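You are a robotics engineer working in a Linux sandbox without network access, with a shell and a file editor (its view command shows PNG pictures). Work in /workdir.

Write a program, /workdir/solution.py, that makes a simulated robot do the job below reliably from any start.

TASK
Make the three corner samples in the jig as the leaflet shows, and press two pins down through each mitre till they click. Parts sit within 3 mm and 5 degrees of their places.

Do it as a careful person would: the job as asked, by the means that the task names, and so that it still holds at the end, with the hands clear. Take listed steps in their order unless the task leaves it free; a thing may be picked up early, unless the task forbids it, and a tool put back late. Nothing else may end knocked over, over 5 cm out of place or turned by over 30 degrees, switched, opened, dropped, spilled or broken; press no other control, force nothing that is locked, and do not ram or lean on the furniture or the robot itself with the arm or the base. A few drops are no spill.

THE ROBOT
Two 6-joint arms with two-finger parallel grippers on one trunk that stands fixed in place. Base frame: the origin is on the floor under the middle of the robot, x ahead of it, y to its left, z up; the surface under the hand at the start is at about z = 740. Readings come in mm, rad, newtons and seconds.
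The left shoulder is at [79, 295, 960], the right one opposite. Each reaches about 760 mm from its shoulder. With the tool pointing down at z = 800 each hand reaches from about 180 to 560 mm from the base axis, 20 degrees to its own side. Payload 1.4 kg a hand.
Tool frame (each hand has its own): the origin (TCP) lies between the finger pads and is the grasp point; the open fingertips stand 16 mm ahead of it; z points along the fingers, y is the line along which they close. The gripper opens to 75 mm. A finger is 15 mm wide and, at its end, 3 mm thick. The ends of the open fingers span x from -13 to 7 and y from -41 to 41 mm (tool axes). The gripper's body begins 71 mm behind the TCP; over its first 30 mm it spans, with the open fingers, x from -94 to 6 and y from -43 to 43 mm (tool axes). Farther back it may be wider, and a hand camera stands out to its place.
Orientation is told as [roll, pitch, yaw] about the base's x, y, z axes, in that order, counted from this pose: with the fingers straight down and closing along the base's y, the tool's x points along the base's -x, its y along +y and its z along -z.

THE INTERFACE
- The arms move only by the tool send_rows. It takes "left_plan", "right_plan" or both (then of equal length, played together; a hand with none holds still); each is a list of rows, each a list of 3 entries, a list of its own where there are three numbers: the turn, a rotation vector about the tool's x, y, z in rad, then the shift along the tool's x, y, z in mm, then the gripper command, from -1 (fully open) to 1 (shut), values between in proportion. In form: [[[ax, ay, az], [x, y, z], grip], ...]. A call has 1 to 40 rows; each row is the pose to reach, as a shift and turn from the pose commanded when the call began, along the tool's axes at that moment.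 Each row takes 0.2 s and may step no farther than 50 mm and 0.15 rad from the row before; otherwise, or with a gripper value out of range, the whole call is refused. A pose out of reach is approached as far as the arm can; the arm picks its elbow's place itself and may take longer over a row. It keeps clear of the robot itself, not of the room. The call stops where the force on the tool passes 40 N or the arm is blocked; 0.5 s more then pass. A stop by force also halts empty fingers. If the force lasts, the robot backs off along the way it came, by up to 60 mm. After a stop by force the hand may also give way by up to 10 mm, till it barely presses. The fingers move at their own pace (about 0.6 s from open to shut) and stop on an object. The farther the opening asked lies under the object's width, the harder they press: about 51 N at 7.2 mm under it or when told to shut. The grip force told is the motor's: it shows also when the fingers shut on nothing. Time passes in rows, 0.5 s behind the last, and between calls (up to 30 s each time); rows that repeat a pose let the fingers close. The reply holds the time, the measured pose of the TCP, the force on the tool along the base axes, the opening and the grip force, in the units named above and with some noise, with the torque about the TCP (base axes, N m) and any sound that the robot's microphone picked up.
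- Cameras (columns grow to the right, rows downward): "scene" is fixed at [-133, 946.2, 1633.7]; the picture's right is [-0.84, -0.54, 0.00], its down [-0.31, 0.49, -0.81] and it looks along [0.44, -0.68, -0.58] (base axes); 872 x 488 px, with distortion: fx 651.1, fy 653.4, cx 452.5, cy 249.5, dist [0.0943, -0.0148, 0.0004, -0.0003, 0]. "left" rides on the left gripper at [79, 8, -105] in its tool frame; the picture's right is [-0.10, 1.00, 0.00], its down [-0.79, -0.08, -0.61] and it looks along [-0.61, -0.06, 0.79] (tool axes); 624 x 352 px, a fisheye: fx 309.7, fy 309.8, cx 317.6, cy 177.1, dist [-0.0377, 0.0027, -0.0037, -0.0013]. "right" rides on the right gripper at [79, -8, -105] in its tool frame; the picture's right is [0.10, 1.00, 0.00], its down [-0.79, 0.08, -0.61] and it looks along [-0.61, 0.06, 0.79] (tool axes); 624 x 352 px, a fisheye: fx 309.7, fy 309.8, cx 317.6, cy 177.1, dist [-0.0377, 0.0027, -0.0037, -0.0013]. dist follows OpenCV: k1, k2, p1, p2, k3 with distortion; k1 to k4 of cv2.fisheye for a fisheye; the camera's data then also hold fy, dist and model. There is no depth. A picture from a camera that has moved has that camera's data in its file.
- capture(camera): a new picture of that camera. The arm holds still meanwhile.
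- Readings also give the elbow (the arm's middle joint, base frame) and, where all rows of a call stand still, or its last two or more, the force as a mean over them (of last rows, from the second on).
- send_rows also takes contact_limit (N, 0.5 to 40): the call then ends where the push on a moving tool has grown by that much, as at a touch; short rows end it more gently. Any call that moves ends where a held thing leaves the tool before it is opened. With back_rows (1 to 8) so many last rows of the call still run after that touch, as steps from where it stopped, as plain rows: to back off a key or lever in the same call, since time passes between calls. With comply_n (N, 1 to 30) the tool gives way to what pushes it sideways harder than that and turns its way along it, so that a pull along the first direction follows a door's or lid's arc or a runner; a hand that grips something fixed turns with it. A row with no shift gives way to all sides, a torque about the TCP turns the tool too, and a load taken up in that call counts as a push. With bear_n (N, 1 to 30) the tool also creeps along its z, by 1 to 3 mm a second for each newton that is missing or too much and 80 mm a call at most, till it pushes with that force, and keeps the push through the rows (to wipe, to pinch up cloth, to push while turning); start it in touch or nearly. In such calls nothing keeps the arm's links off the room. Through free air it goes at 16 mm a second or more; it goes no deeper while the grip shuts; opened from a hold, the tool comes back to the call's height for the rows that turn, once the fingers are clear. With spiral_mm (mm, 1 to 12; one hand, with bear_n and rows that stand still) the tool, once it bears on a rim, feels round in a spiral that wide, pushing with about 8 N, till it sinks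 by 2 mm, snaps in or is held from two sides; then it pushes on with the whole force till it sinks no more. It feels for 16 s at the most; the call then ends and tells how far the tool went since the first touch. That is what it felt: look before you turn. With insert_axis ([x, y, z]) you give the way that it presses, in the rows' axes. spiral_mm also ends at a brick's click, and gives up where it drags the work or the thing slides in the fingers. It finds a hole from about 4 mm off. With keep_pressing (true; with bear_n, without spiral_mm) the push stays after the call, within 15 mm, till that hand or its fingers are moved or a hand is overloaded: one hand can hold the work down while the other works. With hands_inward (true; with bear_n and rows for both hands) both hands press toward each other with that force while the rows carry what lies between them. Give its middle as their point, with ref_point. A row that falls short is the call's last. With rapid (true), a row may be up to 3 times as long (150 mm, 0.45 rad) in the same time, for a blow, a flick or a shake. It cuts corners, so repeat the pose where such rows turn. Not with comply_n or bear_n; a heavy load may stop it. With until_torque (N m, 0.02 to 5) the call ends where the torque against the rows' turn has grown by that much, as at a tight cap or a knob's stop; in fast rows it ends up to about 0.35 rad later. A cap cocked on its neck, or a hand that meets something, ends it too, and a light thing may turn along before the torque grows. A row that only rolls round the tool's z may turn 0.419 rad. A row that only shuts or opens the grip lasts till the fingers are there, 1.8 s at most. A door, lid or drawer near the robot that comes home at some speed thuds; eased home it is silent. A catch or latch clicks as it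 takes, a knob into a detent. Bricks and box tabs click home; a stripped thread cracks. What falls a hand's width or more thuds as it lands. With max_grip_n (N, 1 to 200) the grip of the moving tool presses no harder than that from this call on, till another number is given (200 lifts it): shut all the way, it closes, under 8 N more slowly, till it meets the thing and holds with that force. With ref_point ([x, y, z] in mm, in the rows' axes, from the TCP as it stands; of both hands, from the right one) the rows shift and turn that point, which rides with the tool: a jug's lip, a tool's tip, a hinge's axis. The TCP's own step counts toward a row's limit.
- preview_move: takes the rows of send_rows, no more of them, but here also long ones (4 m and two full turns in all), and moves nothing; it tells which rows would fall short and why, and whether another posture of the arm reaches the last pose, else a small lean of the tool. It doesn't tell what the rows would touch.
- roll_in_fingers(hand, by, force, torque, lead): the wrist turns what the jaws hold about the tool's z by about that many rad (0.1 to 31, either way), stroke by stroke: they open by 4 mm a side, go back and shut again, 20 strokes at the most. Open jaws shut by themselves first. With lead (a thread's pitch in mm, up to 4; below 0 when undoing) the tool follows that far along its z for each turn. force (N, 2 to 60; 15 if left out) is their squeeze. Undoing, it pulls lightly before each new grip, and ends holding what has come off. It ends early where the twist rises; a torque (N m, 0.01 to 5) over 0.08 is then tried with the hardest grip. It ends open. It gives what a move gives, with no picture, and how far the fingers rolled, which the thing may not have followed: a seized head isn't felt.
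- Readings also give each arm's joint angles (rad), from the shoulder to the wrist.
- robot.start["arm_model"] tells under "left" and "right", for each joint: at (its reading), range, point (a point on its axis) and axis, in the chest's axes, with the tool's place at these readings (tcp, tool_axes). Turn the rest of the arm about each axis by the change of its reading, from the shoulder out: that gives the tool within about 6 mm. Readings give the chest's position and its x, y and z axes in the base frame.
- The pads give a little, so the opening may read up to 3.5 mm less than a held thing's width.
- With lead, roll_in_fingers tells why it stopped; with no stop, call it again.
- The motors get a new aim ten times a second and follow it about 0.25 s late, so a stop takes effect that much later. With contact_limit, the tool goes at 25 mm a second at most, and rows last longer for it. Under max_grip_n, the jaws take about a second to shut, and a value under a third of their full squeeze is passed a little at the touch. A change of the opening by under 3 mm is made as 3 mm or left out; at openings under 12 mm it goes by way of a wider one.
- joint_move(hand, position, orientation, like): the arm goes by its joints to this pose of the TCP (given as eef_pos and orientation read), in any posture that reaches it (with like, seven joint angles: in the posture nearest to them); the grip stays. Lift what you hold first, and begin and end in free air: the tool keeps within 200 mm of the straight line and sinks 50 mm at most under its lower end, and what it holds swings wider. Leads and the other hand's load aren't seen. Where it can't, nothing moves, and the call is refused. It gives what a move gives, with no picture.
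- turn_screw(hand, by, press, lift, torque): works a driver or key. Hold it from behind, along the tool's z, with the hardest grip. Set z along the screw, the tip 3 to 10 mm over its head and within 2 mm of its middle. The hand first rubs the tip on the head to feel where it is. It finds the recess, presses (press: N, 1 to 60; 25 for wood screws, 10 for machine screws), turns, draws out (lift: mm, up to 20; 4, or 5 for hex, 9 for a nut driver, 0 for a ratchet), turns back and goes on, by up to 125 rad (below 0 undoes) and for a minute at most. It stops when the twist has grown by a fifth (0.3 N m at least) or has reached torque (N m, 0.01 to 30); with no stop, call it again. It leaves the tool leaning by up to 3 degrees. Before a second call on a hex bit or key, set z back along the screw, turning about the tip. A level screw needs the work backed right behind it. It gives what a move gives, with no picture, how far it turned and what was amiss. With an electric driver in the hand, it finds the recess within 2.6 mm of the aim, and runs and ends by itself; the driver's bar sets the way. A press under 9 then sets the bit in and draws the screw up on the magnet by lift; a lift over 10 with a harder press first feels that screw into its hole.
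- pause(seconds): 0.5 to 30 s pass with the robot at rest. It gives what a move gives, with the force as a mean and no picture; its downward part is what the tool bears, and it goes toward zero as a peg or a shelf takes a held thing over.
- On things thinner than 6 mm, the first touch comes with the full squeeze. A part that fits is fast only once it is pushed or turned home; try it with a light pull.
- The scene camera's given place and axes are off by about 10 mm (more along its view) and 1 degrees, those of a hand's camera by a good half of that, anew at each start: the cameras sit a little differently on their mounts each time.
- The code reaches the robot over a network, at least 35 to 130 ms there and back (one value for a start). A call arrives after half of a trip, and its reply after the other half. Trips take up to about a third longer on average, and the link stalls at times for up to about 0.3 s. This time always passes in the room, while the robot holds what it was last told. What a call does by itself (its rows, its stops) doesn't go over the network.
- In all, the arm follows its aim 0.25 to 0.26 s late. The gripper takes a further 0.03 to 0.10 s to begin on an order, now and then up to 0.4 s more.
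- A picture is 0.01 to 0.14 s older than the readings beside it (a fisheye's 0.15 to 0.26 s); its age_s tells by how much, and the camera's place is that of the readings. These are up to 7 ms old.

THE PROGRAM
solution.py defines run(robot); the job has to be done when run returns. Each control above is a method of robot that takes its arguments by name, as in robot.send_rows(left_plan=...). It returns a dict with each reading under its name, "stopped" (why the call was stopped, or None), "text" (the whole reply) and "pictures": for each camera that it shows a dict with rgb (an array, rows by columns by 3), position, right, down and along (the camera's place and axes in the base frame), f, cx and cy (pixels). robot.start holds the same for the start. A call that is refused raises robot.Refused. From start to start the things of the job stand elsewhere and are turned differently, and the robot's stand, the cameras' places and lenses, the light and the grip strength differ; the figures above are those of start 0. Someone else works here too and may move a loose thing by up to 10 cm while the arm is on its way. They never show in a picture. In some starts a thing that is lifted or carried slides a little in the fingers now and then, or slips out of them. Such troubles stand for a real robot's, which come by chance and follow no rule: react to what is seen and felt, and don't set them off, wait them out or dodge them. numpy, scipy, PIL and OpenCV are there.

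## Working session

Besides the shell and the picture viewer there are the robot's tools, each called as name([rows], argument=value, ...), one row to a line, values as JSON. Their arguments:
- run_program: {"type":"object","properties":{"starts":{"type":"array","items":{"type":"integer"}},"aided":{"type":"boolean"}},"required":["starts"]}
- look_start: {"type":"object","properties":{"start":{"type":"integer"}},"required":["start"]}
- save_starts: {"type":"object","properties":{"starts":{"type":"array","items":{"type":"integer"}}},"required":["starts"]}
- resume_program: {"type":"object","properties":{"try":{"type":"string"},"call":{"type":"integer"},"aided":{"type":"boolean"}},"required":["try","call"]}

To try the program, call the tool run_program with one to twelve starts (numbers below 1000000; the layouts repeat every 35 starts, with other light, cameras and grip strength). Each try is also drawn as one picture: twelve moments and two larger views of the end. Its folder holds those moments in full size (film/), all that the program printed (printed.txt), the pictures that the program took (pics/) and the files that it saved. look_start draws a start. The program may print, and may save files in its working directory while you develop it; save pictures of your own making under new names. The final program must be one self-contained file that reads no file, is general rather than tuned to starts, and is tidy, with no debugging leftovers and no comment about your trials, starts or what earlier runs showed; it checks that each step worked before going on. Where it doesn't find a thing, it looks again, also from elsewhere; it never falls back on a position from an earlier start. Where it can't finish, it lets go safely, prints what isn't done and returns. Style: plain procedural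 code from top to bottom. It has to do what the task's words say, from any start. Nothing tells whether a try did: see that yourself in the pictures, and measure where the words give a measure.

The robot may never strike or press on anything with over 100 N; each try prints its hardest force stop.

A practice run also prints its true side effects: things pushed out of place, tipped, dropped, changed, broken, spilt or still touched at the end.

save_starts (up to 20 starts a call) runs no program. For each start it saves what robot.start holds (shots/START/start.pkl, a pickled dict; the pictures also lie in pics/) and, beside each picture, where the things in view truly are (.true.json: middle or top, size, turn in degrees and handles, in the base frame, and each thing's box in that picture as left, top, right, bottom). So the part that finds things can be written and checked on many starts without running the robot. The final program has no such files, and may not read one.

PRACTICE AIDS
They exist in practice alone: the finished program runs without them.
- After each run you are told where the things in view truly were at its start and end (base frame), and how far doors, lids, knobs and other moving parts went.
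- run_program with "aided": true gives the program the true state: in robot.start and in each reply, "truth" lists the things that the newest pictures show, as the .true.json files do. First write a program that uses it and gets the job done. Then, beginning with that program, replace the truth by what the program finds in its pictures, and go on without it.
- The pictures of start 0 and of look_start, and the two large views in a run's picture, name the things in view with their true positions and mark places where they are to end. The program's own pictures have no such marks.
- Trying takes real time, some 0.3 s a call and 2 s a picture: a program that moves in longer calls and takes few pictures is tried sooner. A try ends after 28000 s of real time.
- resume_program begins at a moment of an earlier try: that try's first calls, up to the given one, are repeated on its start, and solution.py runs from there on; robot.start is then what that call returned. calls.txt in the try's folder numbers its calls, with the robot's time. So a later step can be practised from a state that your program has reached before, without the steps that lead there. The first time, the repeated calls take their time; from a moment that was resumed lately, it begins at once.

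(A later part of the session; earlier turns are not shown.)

```bash
cd /workdir && wc -l src/*.py && cat src/h_pins.py
```

```text
   166 src/a_geom.py
   209 src/b_vision.py
   105 src/c_models.py
   366 src/d_arm.py
   368 src/e_plan.py
   334 src/f_find.py
   306 src/g_legs.py
   314 src/h_pins.py
   277 src/i_loose.py
    34 src/j_run.py
  2479 total


# ---------------------------------------------------------------- seeing the pins

def summit(scores):
    """The place of the highest score, to a fraction of a cell, and that score."""
    i, j = np.array(np.unravel_index(scores[1:-1, 1:-1].argmax(), np.array(scores.shape) - 2)) + 1
    trios = scores[i - 1:i + 2, j], scores[i, j - 1:j + 2]
    return np.array([i, j]) + [np.clip((a - c) / min(a - 2 * b + c, -1e-6) / 2, -0.5, 0.5) for a, b, c in trios], scores[i, j]


def tip_scores(picture, centre, along):
    """How well a thin bar that runs along a direction ends at each half pixel about centre."""
    v, u = np.meshgrid(np.arange(-24, 24.1, 0.5), np.arange(-18, 18.1, 0.5), indexing='ij')
    uv = centre + v[..., None] * along + u[..., None] * [along[1], -along[0]]
    patch = sample(picture['soft'], uv)
    stands_out = norm((patch - median_filter(patch, (1, 23, 1))) @ (np.eye(3) * 2 - 1 / 3))
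    material = cast(seen_from(picture['pose'], world_items()) + picture['own'], pixel_rays(picture, uv.reshape(-1, 2)))[2]
    seen = cv2.erode((material == MATERIAL['blue']).reshape(u.shape).astype(np.uint8), np.ones((5, 13), np.uint8)) * 1.0
    v, u = np.meshgrid(np.arange(-9, 9.1, 0.5), np.arange(-4.5, 4.6, 0.5), indexing='ij')
    bar, flanks = np.exp(-(u / 1.5) ** 2), (np.abs(u) > 2.4) * 1.0
    end, shaft, beyond, beside = [correlate(stands_out * seen, w) / (correlate(seen, w) + 0.1 * w.sum()) for w in (
        bar * (v < 0) * (v > -3.1), bar * (v < 0), bar * (v > 0) * (v < 3.1), flanks * (v < 3))]
    scores = np.minimum(end, 1.3 * shaft) - beyond + 0.5 * (np.minimum(shaft, 1.3 * end) - 2 * beside)
    return (scores * cv2.erode(seen, np.ones((9, 1), np.uint8)))[20:-20, 18:-18]


def correct_tip(pin, rates, miss, noise):
    """Takes a measurement into what is known of a held pin's tip."""
    gain = pin['doubt'] @ rates.T @ np.linalg.inv(rates @ pin['doubt'] @ rates.T + noise ** 2 * np.eye(len(miss)))
    pin['tip'], pin['doubt'] = pin['tip'] + gain @ miss, pin['doubt'] - gain @ rates @ pin['doubt']


def loosen_tip(pin, across, along):
    shank = np.outer(*[unit(pin['tip'] - pin['head'])] * 2)
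    pin['doubt'] = pin['doubt'] + across ** 2 * (np.eye(3) - shank) + along ** 2 * shank


def see_tip(hand, pin, picture):
    """Measures the held pin's tip against the blue of the board. Tells whether it was seen."""
    view = inv(S[hand]['mount'])
    end = pin['tip'] - 1.0 * unit(pin['tip'] - pin['head'])  # the very point is too thin to show
    centre, head = project(picture, apply(view, [end, pin['head']]))
    along = unit(centre - head)
    rates = np.array([along, [along[1], -along[0]]]) @ (project(picture, apply(view, end + 0.01 * np.eye(3))) - centre).T / 0.01
    place, score = summit(tip_scores(picture, centre, along))
    note('    tip', DEV['n'], place / 2 - [14, 9], '%.0f' % score)
    if score > 10:
        correct_tip(pin, rates, place / 2 - [14, 9], 0.3)
    return score > 10


def see_hole(picture, name, pin):
    """Measures a hole in a sample's top, unless the hand or the pin hides it."""
    view, hole = inv(picture['pose']), S['holes'][name]
    shank = project(picture, apply(view @ picture['tool'], np.linspace(pin['head'], pin['tip'], 20)))
    hidden = cast(picture['own'], unit(apply(view, hole + grid([-2.5, 2.5], [-2.5, 2.5], [0]))))[1].max() >= 0
    if hidden or norm(shank - project(picture, apply(view, hole))).min() < 6.5:
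        return
    patch = sample(picture['soft'], project(picture, apply(view, hole + grid(*[np.arange(-4, 4.1, 0.25)] * 2, [0]))))
    odd = (norm(patch - np.median(patch, 0)) / norm(np.median(patch, 0))).reshape(33, 33)
    place, strength = summit((cv2.GaussianBlur(odd, (0, 0), 2.5) - cv2.GaussianBlur(odd, (0, 0), 7))[8:-8, 8:-8])
    if strength > 0.06 and np.abs(place - 8).max() < 7.4:
        S['holes'][name] = hole + np.r_[place * 0.25 - 2, 0] * min(strength / 0.2, 0.85)
    note('    hole', DEV['n'], place * 0.25 - 2, '%.2f' % strength, (S['holes'][name] - [JIG_X, STATION_Y[name[0]] + HOLES_Y[name[1]], 0])[:2])


# ---------------------------------------------------------------- handling the pins

HEAD_IN_HAND = np.array([1.5, 0.0, 11.5])
SHOULDER = np.eye(6)[1]
PIN_SEARCH = [(0, 0), (0, 0), (-1.3, 0), (1.3, 0), (0, 1.2), (0, -1.2), (0, 0), (-2.4, 0), (-1.2, 1.2), (-1.2, -1.2),
              (1.2, 1.2), (1.2, -1.2), (2.4, 0), (0, 0)]
PRESS_SEARCH = [0, 0, -1, 0, -2, 1, -1, 0]


def pin_yaw(world, hand, head, pitch, heights):
    """The least cost, and its yaw, for a pitched tool that has a pin's head at these heights over a place."""
    towards, best = head - apply(inv(S['board']), (60, 300 * SIDE[hand], 0)), (np.inf, 0.0)
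    for turn in (0, 0.3, -0.3, 0.6, -0.6, 1.0, -1.0):
        yaw = np.arctan2(towards[1], towards[0]) + turn
        T = tool_pose(head, yaw, pitch) @ shift(-HEAD_IN_HAND)
        way = [joints_for(hand, shift(height * UP) @ T) for height in heights]
        if any(q is None for q in way):
            continue
        cost = 0.3 * turn ** 2 + 0.3 * yaw ** 2 + max(map(posture_cost, way))
        if cost < best[0] and clearance(world, hand_solids(shift(min(heights) * UP) @ T, 12)) > 0.5:
            best = cost, yaw
    return best


def plan_pin(k, name):
    """The hand and its pitch for a pin and a hole, with its yaw at each of them. None if no hand reaches both."""
    world, least, plan = obstacles(), np.inf, None
    for pitch in np.arange(0, 1.01, 0.1):
        lean_cost = 4 * pitch ** 2 + 20 * max(pitch - 0.6, 0) ** 2
        for hand in HANDS if lean_cost < least else ():
            cost, yaw = pin_yaw(world, hand, S['holes'][name] + PIN_LENGTH * UP, pitch, (-14, 16))
            pick_cost, pick_yaw = pin_yaw(world, hand, S['pins'][k], pitch, (0, 30))
            if lean_cost + cost + 0.4 * pick_cost < least:
                least, plan = lean_cost + cost + 0.4 * pick_cost, (hand, pitch, pick_yaw, yaw)
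    return plan


def holds_pin(hand):
    return 1.0 < S[hand]['gap'] < 5


def take_pin(hand, k, yaw, pitch):
    """Draws a pin from the strip by its head. Gives what is known of it in the tool's frame, or None."""
    top = S['pins'][k]
    T = tool_pose(top, yaw, pitch) @ shift(-HEAD_IN_HAND)
    for lower in (0, 1, 2):
        S[hand]['opening'] = 14.0
        move_to(hand, shift(30 * UP) @ T)
        look(hand)
        slide_to(hand, T)
        for _ in range(2):
            settle(hand, shift(-lower * UP) @ T, HEAD_IN_HAND, (0.8, 0.8, 0.02), 6)
            tool = look(hand)['tool']
        head, tip = apply(inv(tool), [top, top - PIN_LENGTH * UP]) * [1, 0, 1]
        set_gap(hand, 0.0)
        if not holds_pin(hand):
            set_gap(hand, 14.0)
        slide_to(hand, shift(22 * UP) @ T, 5)
        note('  take', k, 'gap', S[hand]['gap'], apply(inv(tool), top))
        if holds_pin(hand):
            S['pins'][k], pin = None, {'head': head, 'tip': tip, 'doubt': np.zeros((3, 3))}
            loosen_tip(pin, 1.5, 0.4)
            return pin
    return None


def inspect_pin(hand, pin, R, y):
    """Holds the pin before the blue between the strip and the jig, with the tool turned to R, and measures its tip."""
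    ray = R @ unit(pin['tip'] - S[hand]['mount'][:3, 3])
    for distance in (85, 110):
        tip = np.array([-8, y + 50 * ray[1], 0]) - distance * ray
        if move_to(hand, pose(R, tip) @ shift(-pin['tip'])) and holds_pin(hand) and see_tip(hand, pin, look(hand)):
            return


def upright_turn(hand, pin, name, yaw, pitch):
    """The tool's turn that stands the held pin upright over its hole, as nearly as the arm allows."""
    x, y, z = unit(pin['tip'] - pin['head'])
    for part in (1, 0.7, 0.35, 0):
        roll = np.clip(y, -0.05, 0.05) - np.arcsin(y)
        R = rot_z(yaw) @ rot_x(part * roll) @ rot_y(-pitch - part * np.clip(np.arctan2(x, z) - pitch, -0.35, 0.35)) @ DOWN
        if all(joints_for(hand, pose(R, S['holes'][name] + height * UP) @ shift(-pin['head'])) is not None for height in (7, 41)):
            break
    return R


def shoulder_fall(hand, point):
    """The way that a point of the tool rises with the shoulder, for each mm of height, and the mm that it sinks per rad."""
    rate = board_jacobian(hand, point)[:3, 1]
    return rate / rate[2], -rate[2]


def aim_over(hand, point, R, target):
    """Holds a point of the tool where the shoulder alone will bring it down on a place, which target tells from each
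    picture. Gives its height over that place, or None."""
    for attempt in range(10):
        picture = look(hand)
        goal, place, slope = target(picture), apply(picture['tool'], point), shoulder_fall(hand, point)[0]
        if goal is None:
            break
        miss = goal + 4.5 * slope - place
        across = (miss - slope * miss[2])[:2]
        if norm(across) < 0.4 + 0.08 * attempt and abs(miss[2]) < 2.5:
            note('   aimed', attempt, DEV['n'], across, pin_truth(DEV['hole']))
            return place[2] - goal[2]
        settle(hand, pose(R, apply(tool_now(hand), point) + miss) @ shift(-point), point, (0.35, 1.8, 0.06), 5, slope)
        rest(hand)
    note('   aimed X', DEV['n'], [0, 0])
    return None


def dip(hand, point, depth):
    """Lowers a point of the tool softly, by the shoulder alone."""
    start = S[hand]['q'] + friction_lead(hand, SHOULDER)
    parts = np.linspace(0, depth, int(depth / 1.5) + 2)
    send(hand, [start + SHOULDER * part / shoulder_fall(hand, point)[1] for part in parts])


def seen_over(hand, point, name):
    """Where a point of the pushing tool is seen, counted from a hole."""
    return apply(look(hand, True)['tool'], point) - S['holes'][name]


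def land(hand, point, name, height, level):
    """Lowers a point of the tool from a height till it rests, or is well under a level. Gives where it is seen then."""
    for _ in range(3):
        dip(hand, point, 4 + np.clip(height - level, 0, 9))
        place = seen_over(hand, point, name)
        note('   dip', DEV['n'], place, S[hand]['force'], pin_truth(name))
        if place[2] < level - 4 or place[2] > height - 0.8:
            break
        height = place[2]
    return place


def sink_pin(hand, pin, name, R):
    """Leads the pin on with a light push, swaying it where it catches. Tells whether it is halfway down its hole.

    A pin in its hole bears the push somewhere on the way; one that has folded aside lets the fingers come right down.
    """
    T, height, bore = pose(R, S['holes'][name]) @ shift(-pin['head']), seen_over(hand, pin['head'], name)[2], False
    for turn in range(24):
        if height < (13.5 if bore else 8.5) or height > 20.5 and turn > 3 or not holds_pin(hand):
            break
        circle = [rot_z(2.1 * (turn + part)) @ (min(0.3 + 0.3 * turn, 3), 0, height - 2) for part in (0.5, 1)]
        follow(hand, [joints_toward(hand, shift(place) @ T) for place in circle],
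               leading(hand, pin['head'], -(1 if height > 20.5 else 2.5) * UP))
        before, height = height, seen_over(hand, pin['head'], name)[2]
        bore |= 8.5 < height < 20.5 and before - height < 1.2
        note('   sink', turn, apply(DEV['T'], pin['head']) - S['holes'][name], S[hand]['force'], pin_truth(name))
    return bore and height < 13.5


def enter_hole(hand, pin, name, R, aside):
    """Brings the held pin halfway down its hole. Tells whether it got there; if not, it is lifted out again."""
    def target(picture):
        see_hole(picture, name, pin)
        return S['holes'][name] + aside if holds_pin(hand) else None

    move_to(hand, pose(R, S['holes'][name] + 16 * UP) @ shift(-pin['tip']))
    height = aim_over(hand, pin['tip'], R, target)
    if height is not None and -9.5 < land(hand, pin['tip'], name, height, 0)[2] < -1.3 and sink_pin(hand, pin, name, R):
        return True
    tool = look(hand, True)['tool']
    depth = SAMPLE_TOP - apply(tool, pin['tip'])[2]
    if abs(depth) < 1.3:
        correct_tip(pin, tool[2:3, :3], np.array([depth]), 0.4)
    loosen_tip(pin, 0.8 + 0.3 * max(depth, 0), 0.1 + 0.15 * min(abs(depth), 4))
    ease(hand)
    slide_to(hand, shift((max(depth, 0) + 10) * UP) @ tool_now(hand), 3)
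    return False


def push_down(hand, point, name, lowest, most):
    """Pushes harder and harder with a point of the tool, till it clicks or is as low as it can get. Gives its height."""
    arm, lead, start = S[hand], leading(hand, point, -UP), tool_now(hand)
    q, top = joints_toward(hand, shift(-2 * UP) @ start), apply(start, point)[2] - SAMPLE_TOP
    for force in range(4, most + 1, 4):
        went = send(hand, between(hand, arm['aim'], q + lead * force, 6) + [q + lead * force])
        height = seen_over(hand, point, name)[2]
        note('   push', force, apply(DEV['T'], point) - S['holes'][name], arm['force'], arm['gap'], pin_truth(name), extra())
        if S['clicked'] or height < lowest or not went:
            break
    if went:
        send(hand, between(hand, arm['aim'], joints_toward(hand, shift((height - top) * UP) @ start), 20))
    ease(hand)
    return height


def press_pin(hand, name, height, R, aside):
    """Presses a pin that stands so high with the lowest edge of the shut fingertips, if that comes down on its head."""
    edge = np.array([np.clip(0.3 - 16 * R[2, 0], 0, 6), 0, 16])
    slide_to(hand, pose(R, S['holes'][name] + (height + 12) * UP) @ shift(-edge))
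    set_gap(hand, 0.0)
    rest(hand)
    above = aim_over(hand, edge, R, lambda picture: S['holes'][name] + aside + height * UP)
    if above is not None and norm((land(hand, edge, name, height + above, height) - aside)[:2]) < 2:
        push_down(hand, edge, name, 0.6, 24)
    ease(hand)


def drive_pin(hand, pin, name, R, yaw, pitch):
    """Pushes an entered pin down by its head as far as the fingers let it, and presses it home. Tells whether it clicked."""
    ease(hand)
    T = pose(R, S['holes'][name] + seen_over(hand, pin['head'], name)[2] * UP) @ shift(-pin['head'])
    settle(hand, T, pin['head'], (0.6, 2, 0.05), 4)
    height = max(push_down(hand, pin['head'], name, 7.5, 16), 6)
    note('   after', DEV['n'], height, pin_truth(name))
    set_gap(hand, 12.0)
    for aside in PRESS_SEARCH:
        slide_to(hand, shift(8 * UP) @ tool_now(hand))
        if S['clicked']:
            break
        press_pin(hand, name, height, tool_pose(UP, yaw, pitch)[:3, :3], rot_z(yaw) @ (aside, 0, 0))
        note('   pressed', DEV['n'], S['clicked'], pin_truth(name))
    slide_to(hand, shift(14 * UP) @ tool_now(hand))
    return S['clicked']


def lay_down_pin(hand, pin, R, y):
    """Lets go of a pin just over the board."""
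    move_to(hand, pose(R, (-20, y, 25)) @ shift(-pin['tip']))
    slide_to(hand, pose(R, (-20, y, 1)) @ shift(-pin['tip']))
    set_gap(hand, 14.0)
    back_off(hand)


def set_pin(k, name):
    """Brings a pin from the strip through a hole. Tells whether it clicked home."""
    plan = plan_pin(k, name)
    note('pin', name, plan and (plan[0], np.round(plan[1:], 2)), 't %.0f' % S['reply']['clock'], DEV.update(hole=name) or '')
    if plan is None:
        return False
    hand, pitch, pick_yaw, yaw = plan
    park(OTHER[hand])
    pin, S['clicked'], taken = take_pin(hand, k, pick_yaw, pitch), False, tool_pose(UP, pick_yaw, pitch)[:3, :3]
    for aside in PIN_SEARCH if pin else ():
        inspect_pin(hand, pin, taken, PIN_PLACES[k][1])
        if not holds_pin(hand):
            note('  PIN LOST', extra())
            return False
        R = upright_turn(hand, pin, name, yaw, pitch)
        if enter_hole(hand, pin, name, R, rot_z(yaw) @ (*aside, 0)):
            return drive_pin(hand, pin, name, R, yaw, pitch)
    if pin:
        lay_down_pin(hand, pin, taken, PIN_PLACES[k][1])
    return False
```

```bash
cd /workdir && cat src/i_loose.py src/j_run.py
```

```text
# ---------------------------------------------------------------- finding a pin that has fallen

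ALONG_PIN = np.r_[np.linspace(1, PIN_LENGTH - 2, 12), -5, -3, PIN_LENGTH + 2, PIN_LENGTH + 4]  # on it, then beyond its ends


def shifted(image, step):
    return cv2.warpAffine(image, np.c_[np.eye(2), step], image.shape[1::-1], borderMode=cv2.BORDER_REPLICATE)


def mark_streaks(picture):
    """Adds maps to a located picture: how far the known scene is, and for eight directions how much a thin line
    stands out at each pixel, with how much that tells."""
    uv = grid(np.arange(0, 352, 2.0), np.arange(0, 624, 2.0))[:, ::-1]
    rays, pins = pixel_rays(picture, uv), [(S['pin body'], shift(top)) for top in S['pins'] if top is not None]
    distance, _, material, normal = cast(seen_from(picture['pose'], world_items() + pins) + picture['own'], rays)
    distance = np.minimum(distance, 2000)
    free = in_frame(picture, uv) & (material != MATERIAL['hand']) & (material != MATERIAL['unknown'])
    free, plain, distance, face = [np.kron(a.reshape(176, 312), np.ones((2, 2))).astype(np.float32) for a in (
        free, material <= MATERIAL['green'], distance, (normal * rays).sum(1) * distance + 1000 * material)]
    edgeless = np.where(cv2.morphologyEx(face, cv2.MORPH_GRADIENT, np.ones((4, 4))) < 0.1, 1, 0.15)
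    plain, streaks = cv2.erode(plain, np.ones((5, 5))), []
    for c, s in zip(np.cos(np.arange(8) * np.pi / 8), np.sin(np.arange(8) * np.pi / 8)):
        middle = sum(shifted(picture['soft'], (t * c, t * s)) for t in range(-2, 3)) / 5 + 10
        left, right = shifted(middle, (-3 * s, 3 * c)), shifted(middle, (3 * s, -3 * c))
        share = ((middle - left) * (right - left)).sum(2) / (((right - left) ** 2).sum(2) + 1)
        ground = np.log(np.maximum(left + np.clip(share, -0.1, 1.1)[..., None] * (right - left), 5))
        change = np.log(middle) - ground
        greyer = -(change * unit(ground - ground.mean(2, keepdims=True))).sum(2)
        streak = np.hypot(np.maximum(greyer, 0), change.mean(2) * (0.1 + 0.4 * plain))
        tells = edgeless / (1 + (norm(np.log(left / right)) / 0.25) ** 2)
        streaks.append(np.dstack([tells * np.tanh(np.maximum(streak - 0.008, 0) / 0.05), tells]))
    picture['distance'] = cv2.erode(distance, np.ones((3, 3))) * cv2.erode(free, np.ones((7, 7)))
    picture['streaks'] = (255 * np.vstack(streaks)).round().astype(np.uint8)


def pin_shows(pictures, heads, shanks):
    """How well the pictures show a pin with each of these heads and directions, from 0 to 1."""
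    sums = np.zeros((len(heads), len(ALONG_PIN), 2)) + (0, 75)
    for picture in pictures:
        P = apply(inv(picture['pose']), heads[:, None] + ALONG_PIN[:, None] * shanks[:, None])
        uv = project(picture, P)
        way = uv[:, 11] - uv[:, 0]
        direction = np.round(np.arctan2(way[:, 1], way[:, 0]) * 8 / np.pi) % 8
        weight = in_frame(picture, uv) * (norm(P) < sample(picture['distance'], uv) + 4) * np.minimum(norm(way) / 25, 1.7)[:, None] ** 2
        sums += weight[..., None] * sample(picture['streaks'], uv + direction[:, None, None] * (0, 352))
    shown = sums[..., 0] / sums[..., 1]
    return shown[:, :12].mean(1) - 0.3 * shown[:, 12:].mean(1)


def fit_pin(pictures, heads, shanks, reach):
    """Breeds a pin's head and direction from these seeds till the pictures show it best."""
    world, random = obstacles(), np.random.default_rng(0)
    near = ((world['high'] > heads[0] - 45) & (world['low'] < heads[0] + 45)).all(1)
    for spread in np.geomspace(reach, 0.2, 14):
        room = depths(world['planes'][near], np.vstack([heads + t * shanks for t in (0, 12, PIN_LENGTH)])).min(1, initial=9).reshape(3, -1)
        misfit = np.minimum(np.abs(room - 1.2), 5).min(0) + np.maximum(0.5 - room, 0).sum(0) + np.minimum(room[[0, 2]] - 2, 5).clip(0).sum(0) / 4
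        shows = pin_shows(pictures, heads, shanks) - 0.03 * misfit
        order = np.argsort(-shows)
        best, parents = {'head': heads[order[0]], 'shank': shanks[order[0]], 'shows': shows[order[0]]}, np.resize(order[:20], 400)
        steps = random.normal(size=(2, 400, 3)) * spread * (random.random((400, 3)) < 0.7) * (np.arange(400) >= 20)[:, None]
        ends = heads[parents] + steps[0], heads[parents] + PIN_LENGTH * shanks[parents] + 0.7 * steps.sum(0)
        shanks = unit(ends[1] - ends[0])
        heads = (ends[0] + ends[1] - PIN_LENGTH * shanks) / 2
    return best


def seek_pin(pictures, place, reach):
    """The likeliest pins in the pictures within reach of a place, the best first."""
    seeds, shanks, random = [], [], np.random.default_rng(0)
    for picture in pictures:
        if 'streaks' not in picture:
            mark_streaks(picture)
        streaks = picture['streaks'][..., 0].reshape(8, 352, 624) / 255
        strength = gaussian_filter(streaks.max(0), 2) * (picture['distance'] > 0)
        v, u = np.nonzero((strength == cv2.dilate(strength, np.ones((5, 5)))) & (strength > 0.1))
        angle, eye = streaks[:, v, u].argmax(0) * np.pi / 8, picture['pose'][:3, 3]
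        ray, next_ray = [pixel_rays(picture, np.c_[u + t * np.cos(angle), v + t * np.sin(angle)]) @ picture['pose'][:3, :3].T for t in (0, 1)]
        spots = eye + ray * (picture['distance'][v, u, None] - 1)
        use = np.argsort(-strength[v, u] * (norm((spots - place)[:, :2]) < reach))[:150]
        seeds.append(spots[use])
        shanks.append(unit(np.cross(np.cross(ray, next_ray), UP))[use])
    seeds, shanks = np.repeat(np.vstack(seeds), 24, 0), np.repeat(np.vstack(shanks), 24, 0)
    shanks = unit(shanks + random.normal(size=seeds.shape) * 0.15)
    heads = seeds + random.normal(size=seeds.shape) * 0.7 - shanks * random.uniform(4, 21, (len(seeds), 1))
    shows, fits = pin_shows(pictures, heads, shanks) - (norm((seeds - place)[:, :2]) > reach), []
    for _ in range(6):
        near = norm(seeds - seeds[shows.argmax()]) < 14
        fits.append(fit_pin(pictures, heads[near], shanks[near], 3))
        shows[near] = -1
    return sorted(fits, key=lambda fit: -fit['shows'])


def head_shows(picture, found):
    """How much wider than its shank a found pin looks, each half mm from 6 mm before its head to 6 mm beyond its tip."""
    view = inv(picture['pose'])
    P = apply(view, found['head'] + np.arange(-6, PIN_LENGTH + 6.1, 0.5)[:, None] * found['shank'])
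    across = np.cross(unit(P), view[:3, :3] @ found['shank'])
    uv = project(picture, P[:, None] + np.array([-3.8, -1.5, 1.5, 3.8])[:, None] * unit(across)[:, None])
    logs = np.log(sample(picture['soft'], uv) + 10)
    wide = np.tanh(np.c_[norm(logs[:, 0] - logs[:, 1]), norm(logs[:, 3] - logs[:, 2])] / 0.3)
    bulge = np.sqrt(np.maximum(wide - 0.5 * np.roll(wide, 7, 0) - 0.5 * np.roll(wide, -7, 0), 0).prod(1))
    shown = (in_frame(picture, uv) & (norm(P)[:, None] < sample(picture['distance'], uv) + 6)).all(1)
    return bulge * shown * norm(across) * (180 / norm(P)) ** 3


def refit_pin(pictures, found, ends):
    """Fits a found pin anew with the latest pictures, and sets its head at that one of these ends where it looks widest."""
    for picture in pictures:
        if 'streaks' not in picture:
            mark_streaks(picture)
    found = fit_pin(pictures, found['head'][None], found['shank'][None], 2)
    along = np.arange(-6, PIN_LENGTH + 6.1, 0.5)
    bulge = gaussian_filter(sum(head_shows(picture, found) for picture in pictures), 1)
    bulge *= sum(np.exp(-0.5 * ((along - end) / 2.5) ** 2) for end in ends)
    way = np.sign(PIN_LENGTH / 2 - along[bulge.argmax()])
    note('   refit', DEV['n'], '%.2f' % found['shows'], found['head'], found['shank'], along[bulge.argmax()], '%.2f %.2f' % (bulge[:37].max(), bulge[37:].max()), loose_truth(found))
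    return dict(found, head=found['head'] + (along[bulge.argmax()] - 0.5 * way) * found['shank'], shank=way * found['shank'])


def near_viewpoints(hand, place):
    """Postures from which the hand has a near and free view of a place: joint angles, and the camera's poses."""
    mount, world, views = S[hand]['mount'], obstacles(), []
    for yaw, pitch, distance in grid(np.arange(-2, 2.1, 0.4), np.arange(-0.5, 0.6, 0.25), [175, 215, 260]):
        T = tool_pose(place, yaw, pitch) @ shift(-mount[:3, 3] - distance * unit(16 * UP - mount[:3, 3]))
        q, ray = joints_for(hand, T), apply(inv(T @ mount), place)
        if q is not None and posture_cost(q) < 1.5 and clearance(world, hand_solids(T, 75), 15) == 15:
            if cast(seen_from(T @ mount, world_items()), unit(ray)[None])[0][0] > distance - 3 and arm_clearance(world, hand, q) > 0:
                views.append((q, T @ mount))
    return [np.array(part) for part in zip(*views)] or viewpoints(hand)


def find_pin(hand, place):
    """Looks for a fallen pin, first round the place where it was lost. Gives it with the pictures of it, or None."""
    pictures, spots = [], grid(np.arange(-200, 201, 20.0), np.arange(-440, 441, 20.0), [8.0])
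    spots[(np.abs(spots[:, :2] - (JIG_X, 0)) < (15, 180)).all(1), 2] = SAMPLE_TOP
    for reach in (45, 70, 100, 100, 150, 220, 400, 400):
        for _ in range(2 if pictures else 3):
            look_for(spots[norm((spots - place)[:, :2]) < reach], 220, pictures)
        found = seek_pin(pictures, place, reach + 25)[0]
        note('  seek', reach, DEV['n'], '%.2f' % found['shows'], found['head'], found['shank'], loose_truth(found))
        if found['shows'] > 0.3:
            middle = found['head'] + PIN_LENGTH / 2 * found['shank']
            views = {hand: near_viewpoints(hand, middle)}
            for _ in range(2):
                look_for(middle[None], 170, pictures, views)
            found = refit_pin(pictures, found, (0.5, PIN_LENGTH - 0.5))
            if found['shows'] > 0.55:
                return dict(found, pictures=pictures[-4:])
    return None


# ---------------------------------------------------------------- taking up a pin that has fallen

CORRIDOR_X = -16.0  # midway between the strip and the jig
STRIP_X, STRIP_HALF, STRIP_TOP = -59.7, 12.1, 11.6


def grip_spot(found, along):
    """The point of a found pin's axis so far from its head, at the height that it has on what it lies on."""
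    spot = found['head'] + along * found['shank']
    room = cast(seen_from(shift(spot + 4 * UP), world_items()), -UP[None])[0][0] - 4
    return spot + (2 - 0.055 * along - room) * UP * (room < 4.5 and abs(found['shank'][2]) < 0.25)


def plan_pin_grip(hand, found):
    """How to grip a fallen pin by its head or else, to move it into the open, by its shank. None if neither can be done."""
    world, choices = obstacles(), []
    for half, skew, pitch, roll in grid([0, np.pi], [0, -0.15, 0.15, -0.3, 0.3, -0.6, 0.6, -0.9, 0.9], np.arange(-0.4, 0.9, 0.1), [0, -0.17, 0.17, -0.33, 0.33]):
        R = rot_z(np.arctan2(*found['shank'][1::-1]) + half + skew) @ rot_x(roll) @ rot_y(-pitch) @ DOWN
        x, y, z = found['shank'] @ R
        q = inverse(hand, S[hand]['stand'] @ pose(R, found['head']) @ shift(-14 * UP))
        cost = 2 * pitch ** 2 + 8 * roll ** 2 + posture_cost(q)
        if joint_margins(q).min() > 0 and abs(y) < 0.32 and -1.7 < np.arctan2(x, z) < 2.25:
            choices.append((cost + 15 * y ** 2 + max(-z, 0), 0.5, pitch, R))
        if joint_margins(q).min() > -0.1:
            choices += [(cost + 7 + 4 * y ** 2 + along / 10, along, pitch, R) for along in (9, 13, 17)]
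    spots = {along: grip_spot(found, along) for along in (0.5, 9, 13, 17)}
    for _, along, pitch, R in sorted(choices, key=lambda choice: choice[0]):
        pad = np.array([0.3 + np.clip(13 * pitch, -3.7, 4.2), 0, 12])
        T = pose(R, spots[along]) @ shift(-pad)
        pad[2] += np.clip(-clearance(world, hand_solids(shift(0.2 * UP) @ T, 4)[:2], 0.5) / -R[2, 2], 0, 2.9 if along < 1 else 3.4)
        for aside in (0, -2.5, 2.5):
            T = pose(R, spots[along]) @ shift(-pad - (0, aside, 0))
            tools = [shift((0.9 + 4 * abs(R[2, 1])) * UP) @ T, shift(25 * UP) @ T]
            tools += [shift((CORRIDOR_X - T[0, 3], 0, 5 - spots[along][2])) @ T] * (along > 1)
            if all(clearance(world, hand_solids(tool, 12), 1) > 0.2 and joints_for(hand, tool) is not None for tool in tools):
                return {'turn': R, 'pad': pad + (0, aside, 0), 'along': along, 'open place': tools[-1]}
    return None


def grip_fallen_pin(hand, found, grip):
    """Shuts the fingers on a fallen pin with their tips on the ground, and lifts it. Gives its direction in the tool's frame."""
    R, pad, S[hand]['opening'] = grip['turn'], grip['pad'], 12.0
    move_to(hand, pose(R, grip_spot(found, grip['along']) + 25 * UP) @ shift(-pad))
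    found.update(refit_pin(found['pictures'] + [look(hand)], found, (0.5,)))
    spot = grip_spot(found, grip['along'])
    slide_to(hand, pose(R, spot + 7 * UP) @ shift(-pad))
    height = aim_over(hand, pad, R, lambda picture: spot)
    dip(hand, pad, (height or 5) + (5 if pad[2] > 12.5 else 0))
    tool = look(hand, True)['tool']
    note('   down', DEV['n'], apply(tool, pad) - spot, pad, S[hand]['force'], loose_truth(found))
    set_gap(hand, 0.0)
    head, shank = apply(inv(tool), spot) * (1, 0, 1), found['shank'] @ tool[:3, :3]
    note('   shut', S[hand]['gap'], head, shank)
    ease(hand)
    slide_to(hand, shift(20 * UP) @ tool_now(hand), 5)
    return {'head': head, 'tip': head + PIN_LENGTH * shank, 'doubt': np.zeros((3, 3))}


def swing_path(hand, pin, y, first, last, end):
    """Tool poses that set the held pin's tip at the strip's foot and swing its head up over it, to a lean of end."""
    lean = np.arctan2(*(pin['tip'] - pin['head'])[::2]) - first
    side, tools = np.sign(lean - end), []
    for part, length in [(0, 30), (0, 27), (0, 24), (0, 21)] + [(part, 20) for part in np.linspace(0.05, 1, 20)]:
        now = lean + part * (end - lean)
        foot = np.array([STRIP_X + side * (STRIP_HALF + 0.5), y, max(1, 6 - 21 * np.cos(now))])
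        head = foot + (length * np.sin(now) if side * now > 0 else 13.4 * np.tan(now), 0, min(length + 2 * part, 25) * np.cos(now))
        tools.append(tool_pose(head, 0, first + part * (last - first)) @ shift(-pin['head']))
    return tools, side


def stand_pin(hand, pin, y, pitch):
    """Turns a pin between the pads, against the side of the strip, till it hangs straight down from a tool of that pitch."""
    world, lie = obstacles(), np.arctan2(*(pin['tip'] - pin['head'])[::2])
    pitches = grid(np.arange(-0.3, 0.75, 0.1), np.arange(0, 0.95, 0.1))
    costs = np.abs(lie - pitches[:, 0]) + np.abs(pitch - 0.1 * np.sign(lie - pitch) - pitches[:, 1])
    for first, last in pitches[np.argsort(costs)] if abs(lie - pitch) > 0.15 else ():
        tools, side = swing_path(hand, pin, y, first, last, pitch - last)
        if all(joints_for(hand, T) is not None and clearance(world, hand_solids(T, 3), 2) > 1.5 for T in tools[::3] + tools[-1:]):
            move_to(hand, shift(20 * UP) @ tools[0])
            look(hand)
            slide_to(hand, tools[0])
            settle(hand, tools[0], pin['head'], (1.5, 1, 0.03), 4)
            note('   swing', DEV['n'], 'lie %.2f first %.2f last %.2f' % (lie, first, last), loose_truth())
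            follow(hand, [joints_toward(hand, T) for T in tools[1:]])
            tool = look(hand, True)['tool']
            head = apply(tool, pin['head'])
            x = head[0] - STRIP_X - side * (STRIP_HALF + 0.6)
            lean = np.arctan2(x, head[2] - STRIP_TOP * (side * x < 0))
            across = (pin['tip'] - pin['head'])[1]
            way = np.array([-np.sin(lean), 0, -np.cos(lean)]) @ tool[:3, :3]
            pin['tip'] = pin['head'] + (0, across, 0) + np.sqrt(PIN_LENGTH ** 2 - across ** 2) * unit(way * (1, 0, 1))
            note('   swung', DEV['n'], head, 'lean %.2f' % lean, S[hand]['gap'], S[hand]['force'], loose_truth(None, tool, pin))
            ease(hand)
            slide_to(hand, shift((4 * side, 0, 20)) @ tool_now(hand), 5)
            break
    loosen_tip(pin, 2, 0.7)


def recover_pin(hand, y, pitch):
    """Finds the pin that the hand has lost and takes it up by its head. Gives what is known of it in the tool's frame, or None."""
    missed = None
    for _ in range(8):
        found = find_pin(hand, tool_at(hand, S[hand]['shut at'])[:3, 3] if missed is None else missed)
        if found and missed is not None and norm(found['head'] - missed) < 8:
            found.update(head=found['head'] + PIN_LENGTH * found['shank'], shank=-found['shank'])
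        grip = found and plan_pin_grip(hand, found)
        note('  fallen', found and (found['head'], found['shank']), grip and (grip['along'], grip['pad'], grip['turn'][:, 2], grip['turn'][:, 1]))
        if grip is None:
            return None
        park(OTHER[hand])
        pin, missed = grip_fallen_pin(hand, found, grip), None
        if grip['along'] > 1:
            move_to(hand, shift(15 * UP) @ grip['open place'])
            slide_to(hand, grip['open place'], 5)
            set_gap(hand, 12.0)
            S[hand]['shut at'] = S[hand]['q']
            slide_to(hand, shift(20 * UP) @ tool_now(hand))
        elif not holds_pin(hand):
            missed = found['head']
        else:
            stand_pin(hand, pin, y, pitch)
            if holds_pin(hand):
                return pin
    return None


# ---------------------------------------------------------------- the job

def station_legs(colour):
    return [leg for leg in S['legs'] if leg['colour'] == colour]


def do_job():
    """The leaflet's steps: the uprights, the lying legs, the outer pins and the inner pins."""
    survey()
    if S['board'][0, 3] > 555:
        draw_board_near()
    for kind in LEG_AXES:
        for colour in 2 * LEG_COLOURS:
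            upright, lying = station_legs(colour)
            leg = upright if kind == 'upright' else lying
            if not leg['seated'] and (leg is upright or upright['seated']):
                seat_leg(leg)
    from_left = sorted(S['holes'], key=lambda name: -S['holes'][name][1])
    for name in S['holes']:
        if all(leg['seated'] for leg in station_legs(name[0])) and set_pin(from_left.index(name), name):
            S['pinned'].append(name)


def run(robot):
    begin(robot)
    do_job()
    for hand in HANDS:
        park(hand)
    undone = [f"the {leg['colour']} {leg['kind']} leg is not in the jig" for leg in S['legs'] if not leg['seated']]
    undone += [f"the {colour} sample's {('outer', 'inner')[k]} pin is not home" for colour, k in S['holes']
               if (colour, k) not in S['pinned']]
    print('Not done: ' + '; '.join(undone) + '.' if undone else 'All three samples are made and pinned.')
```

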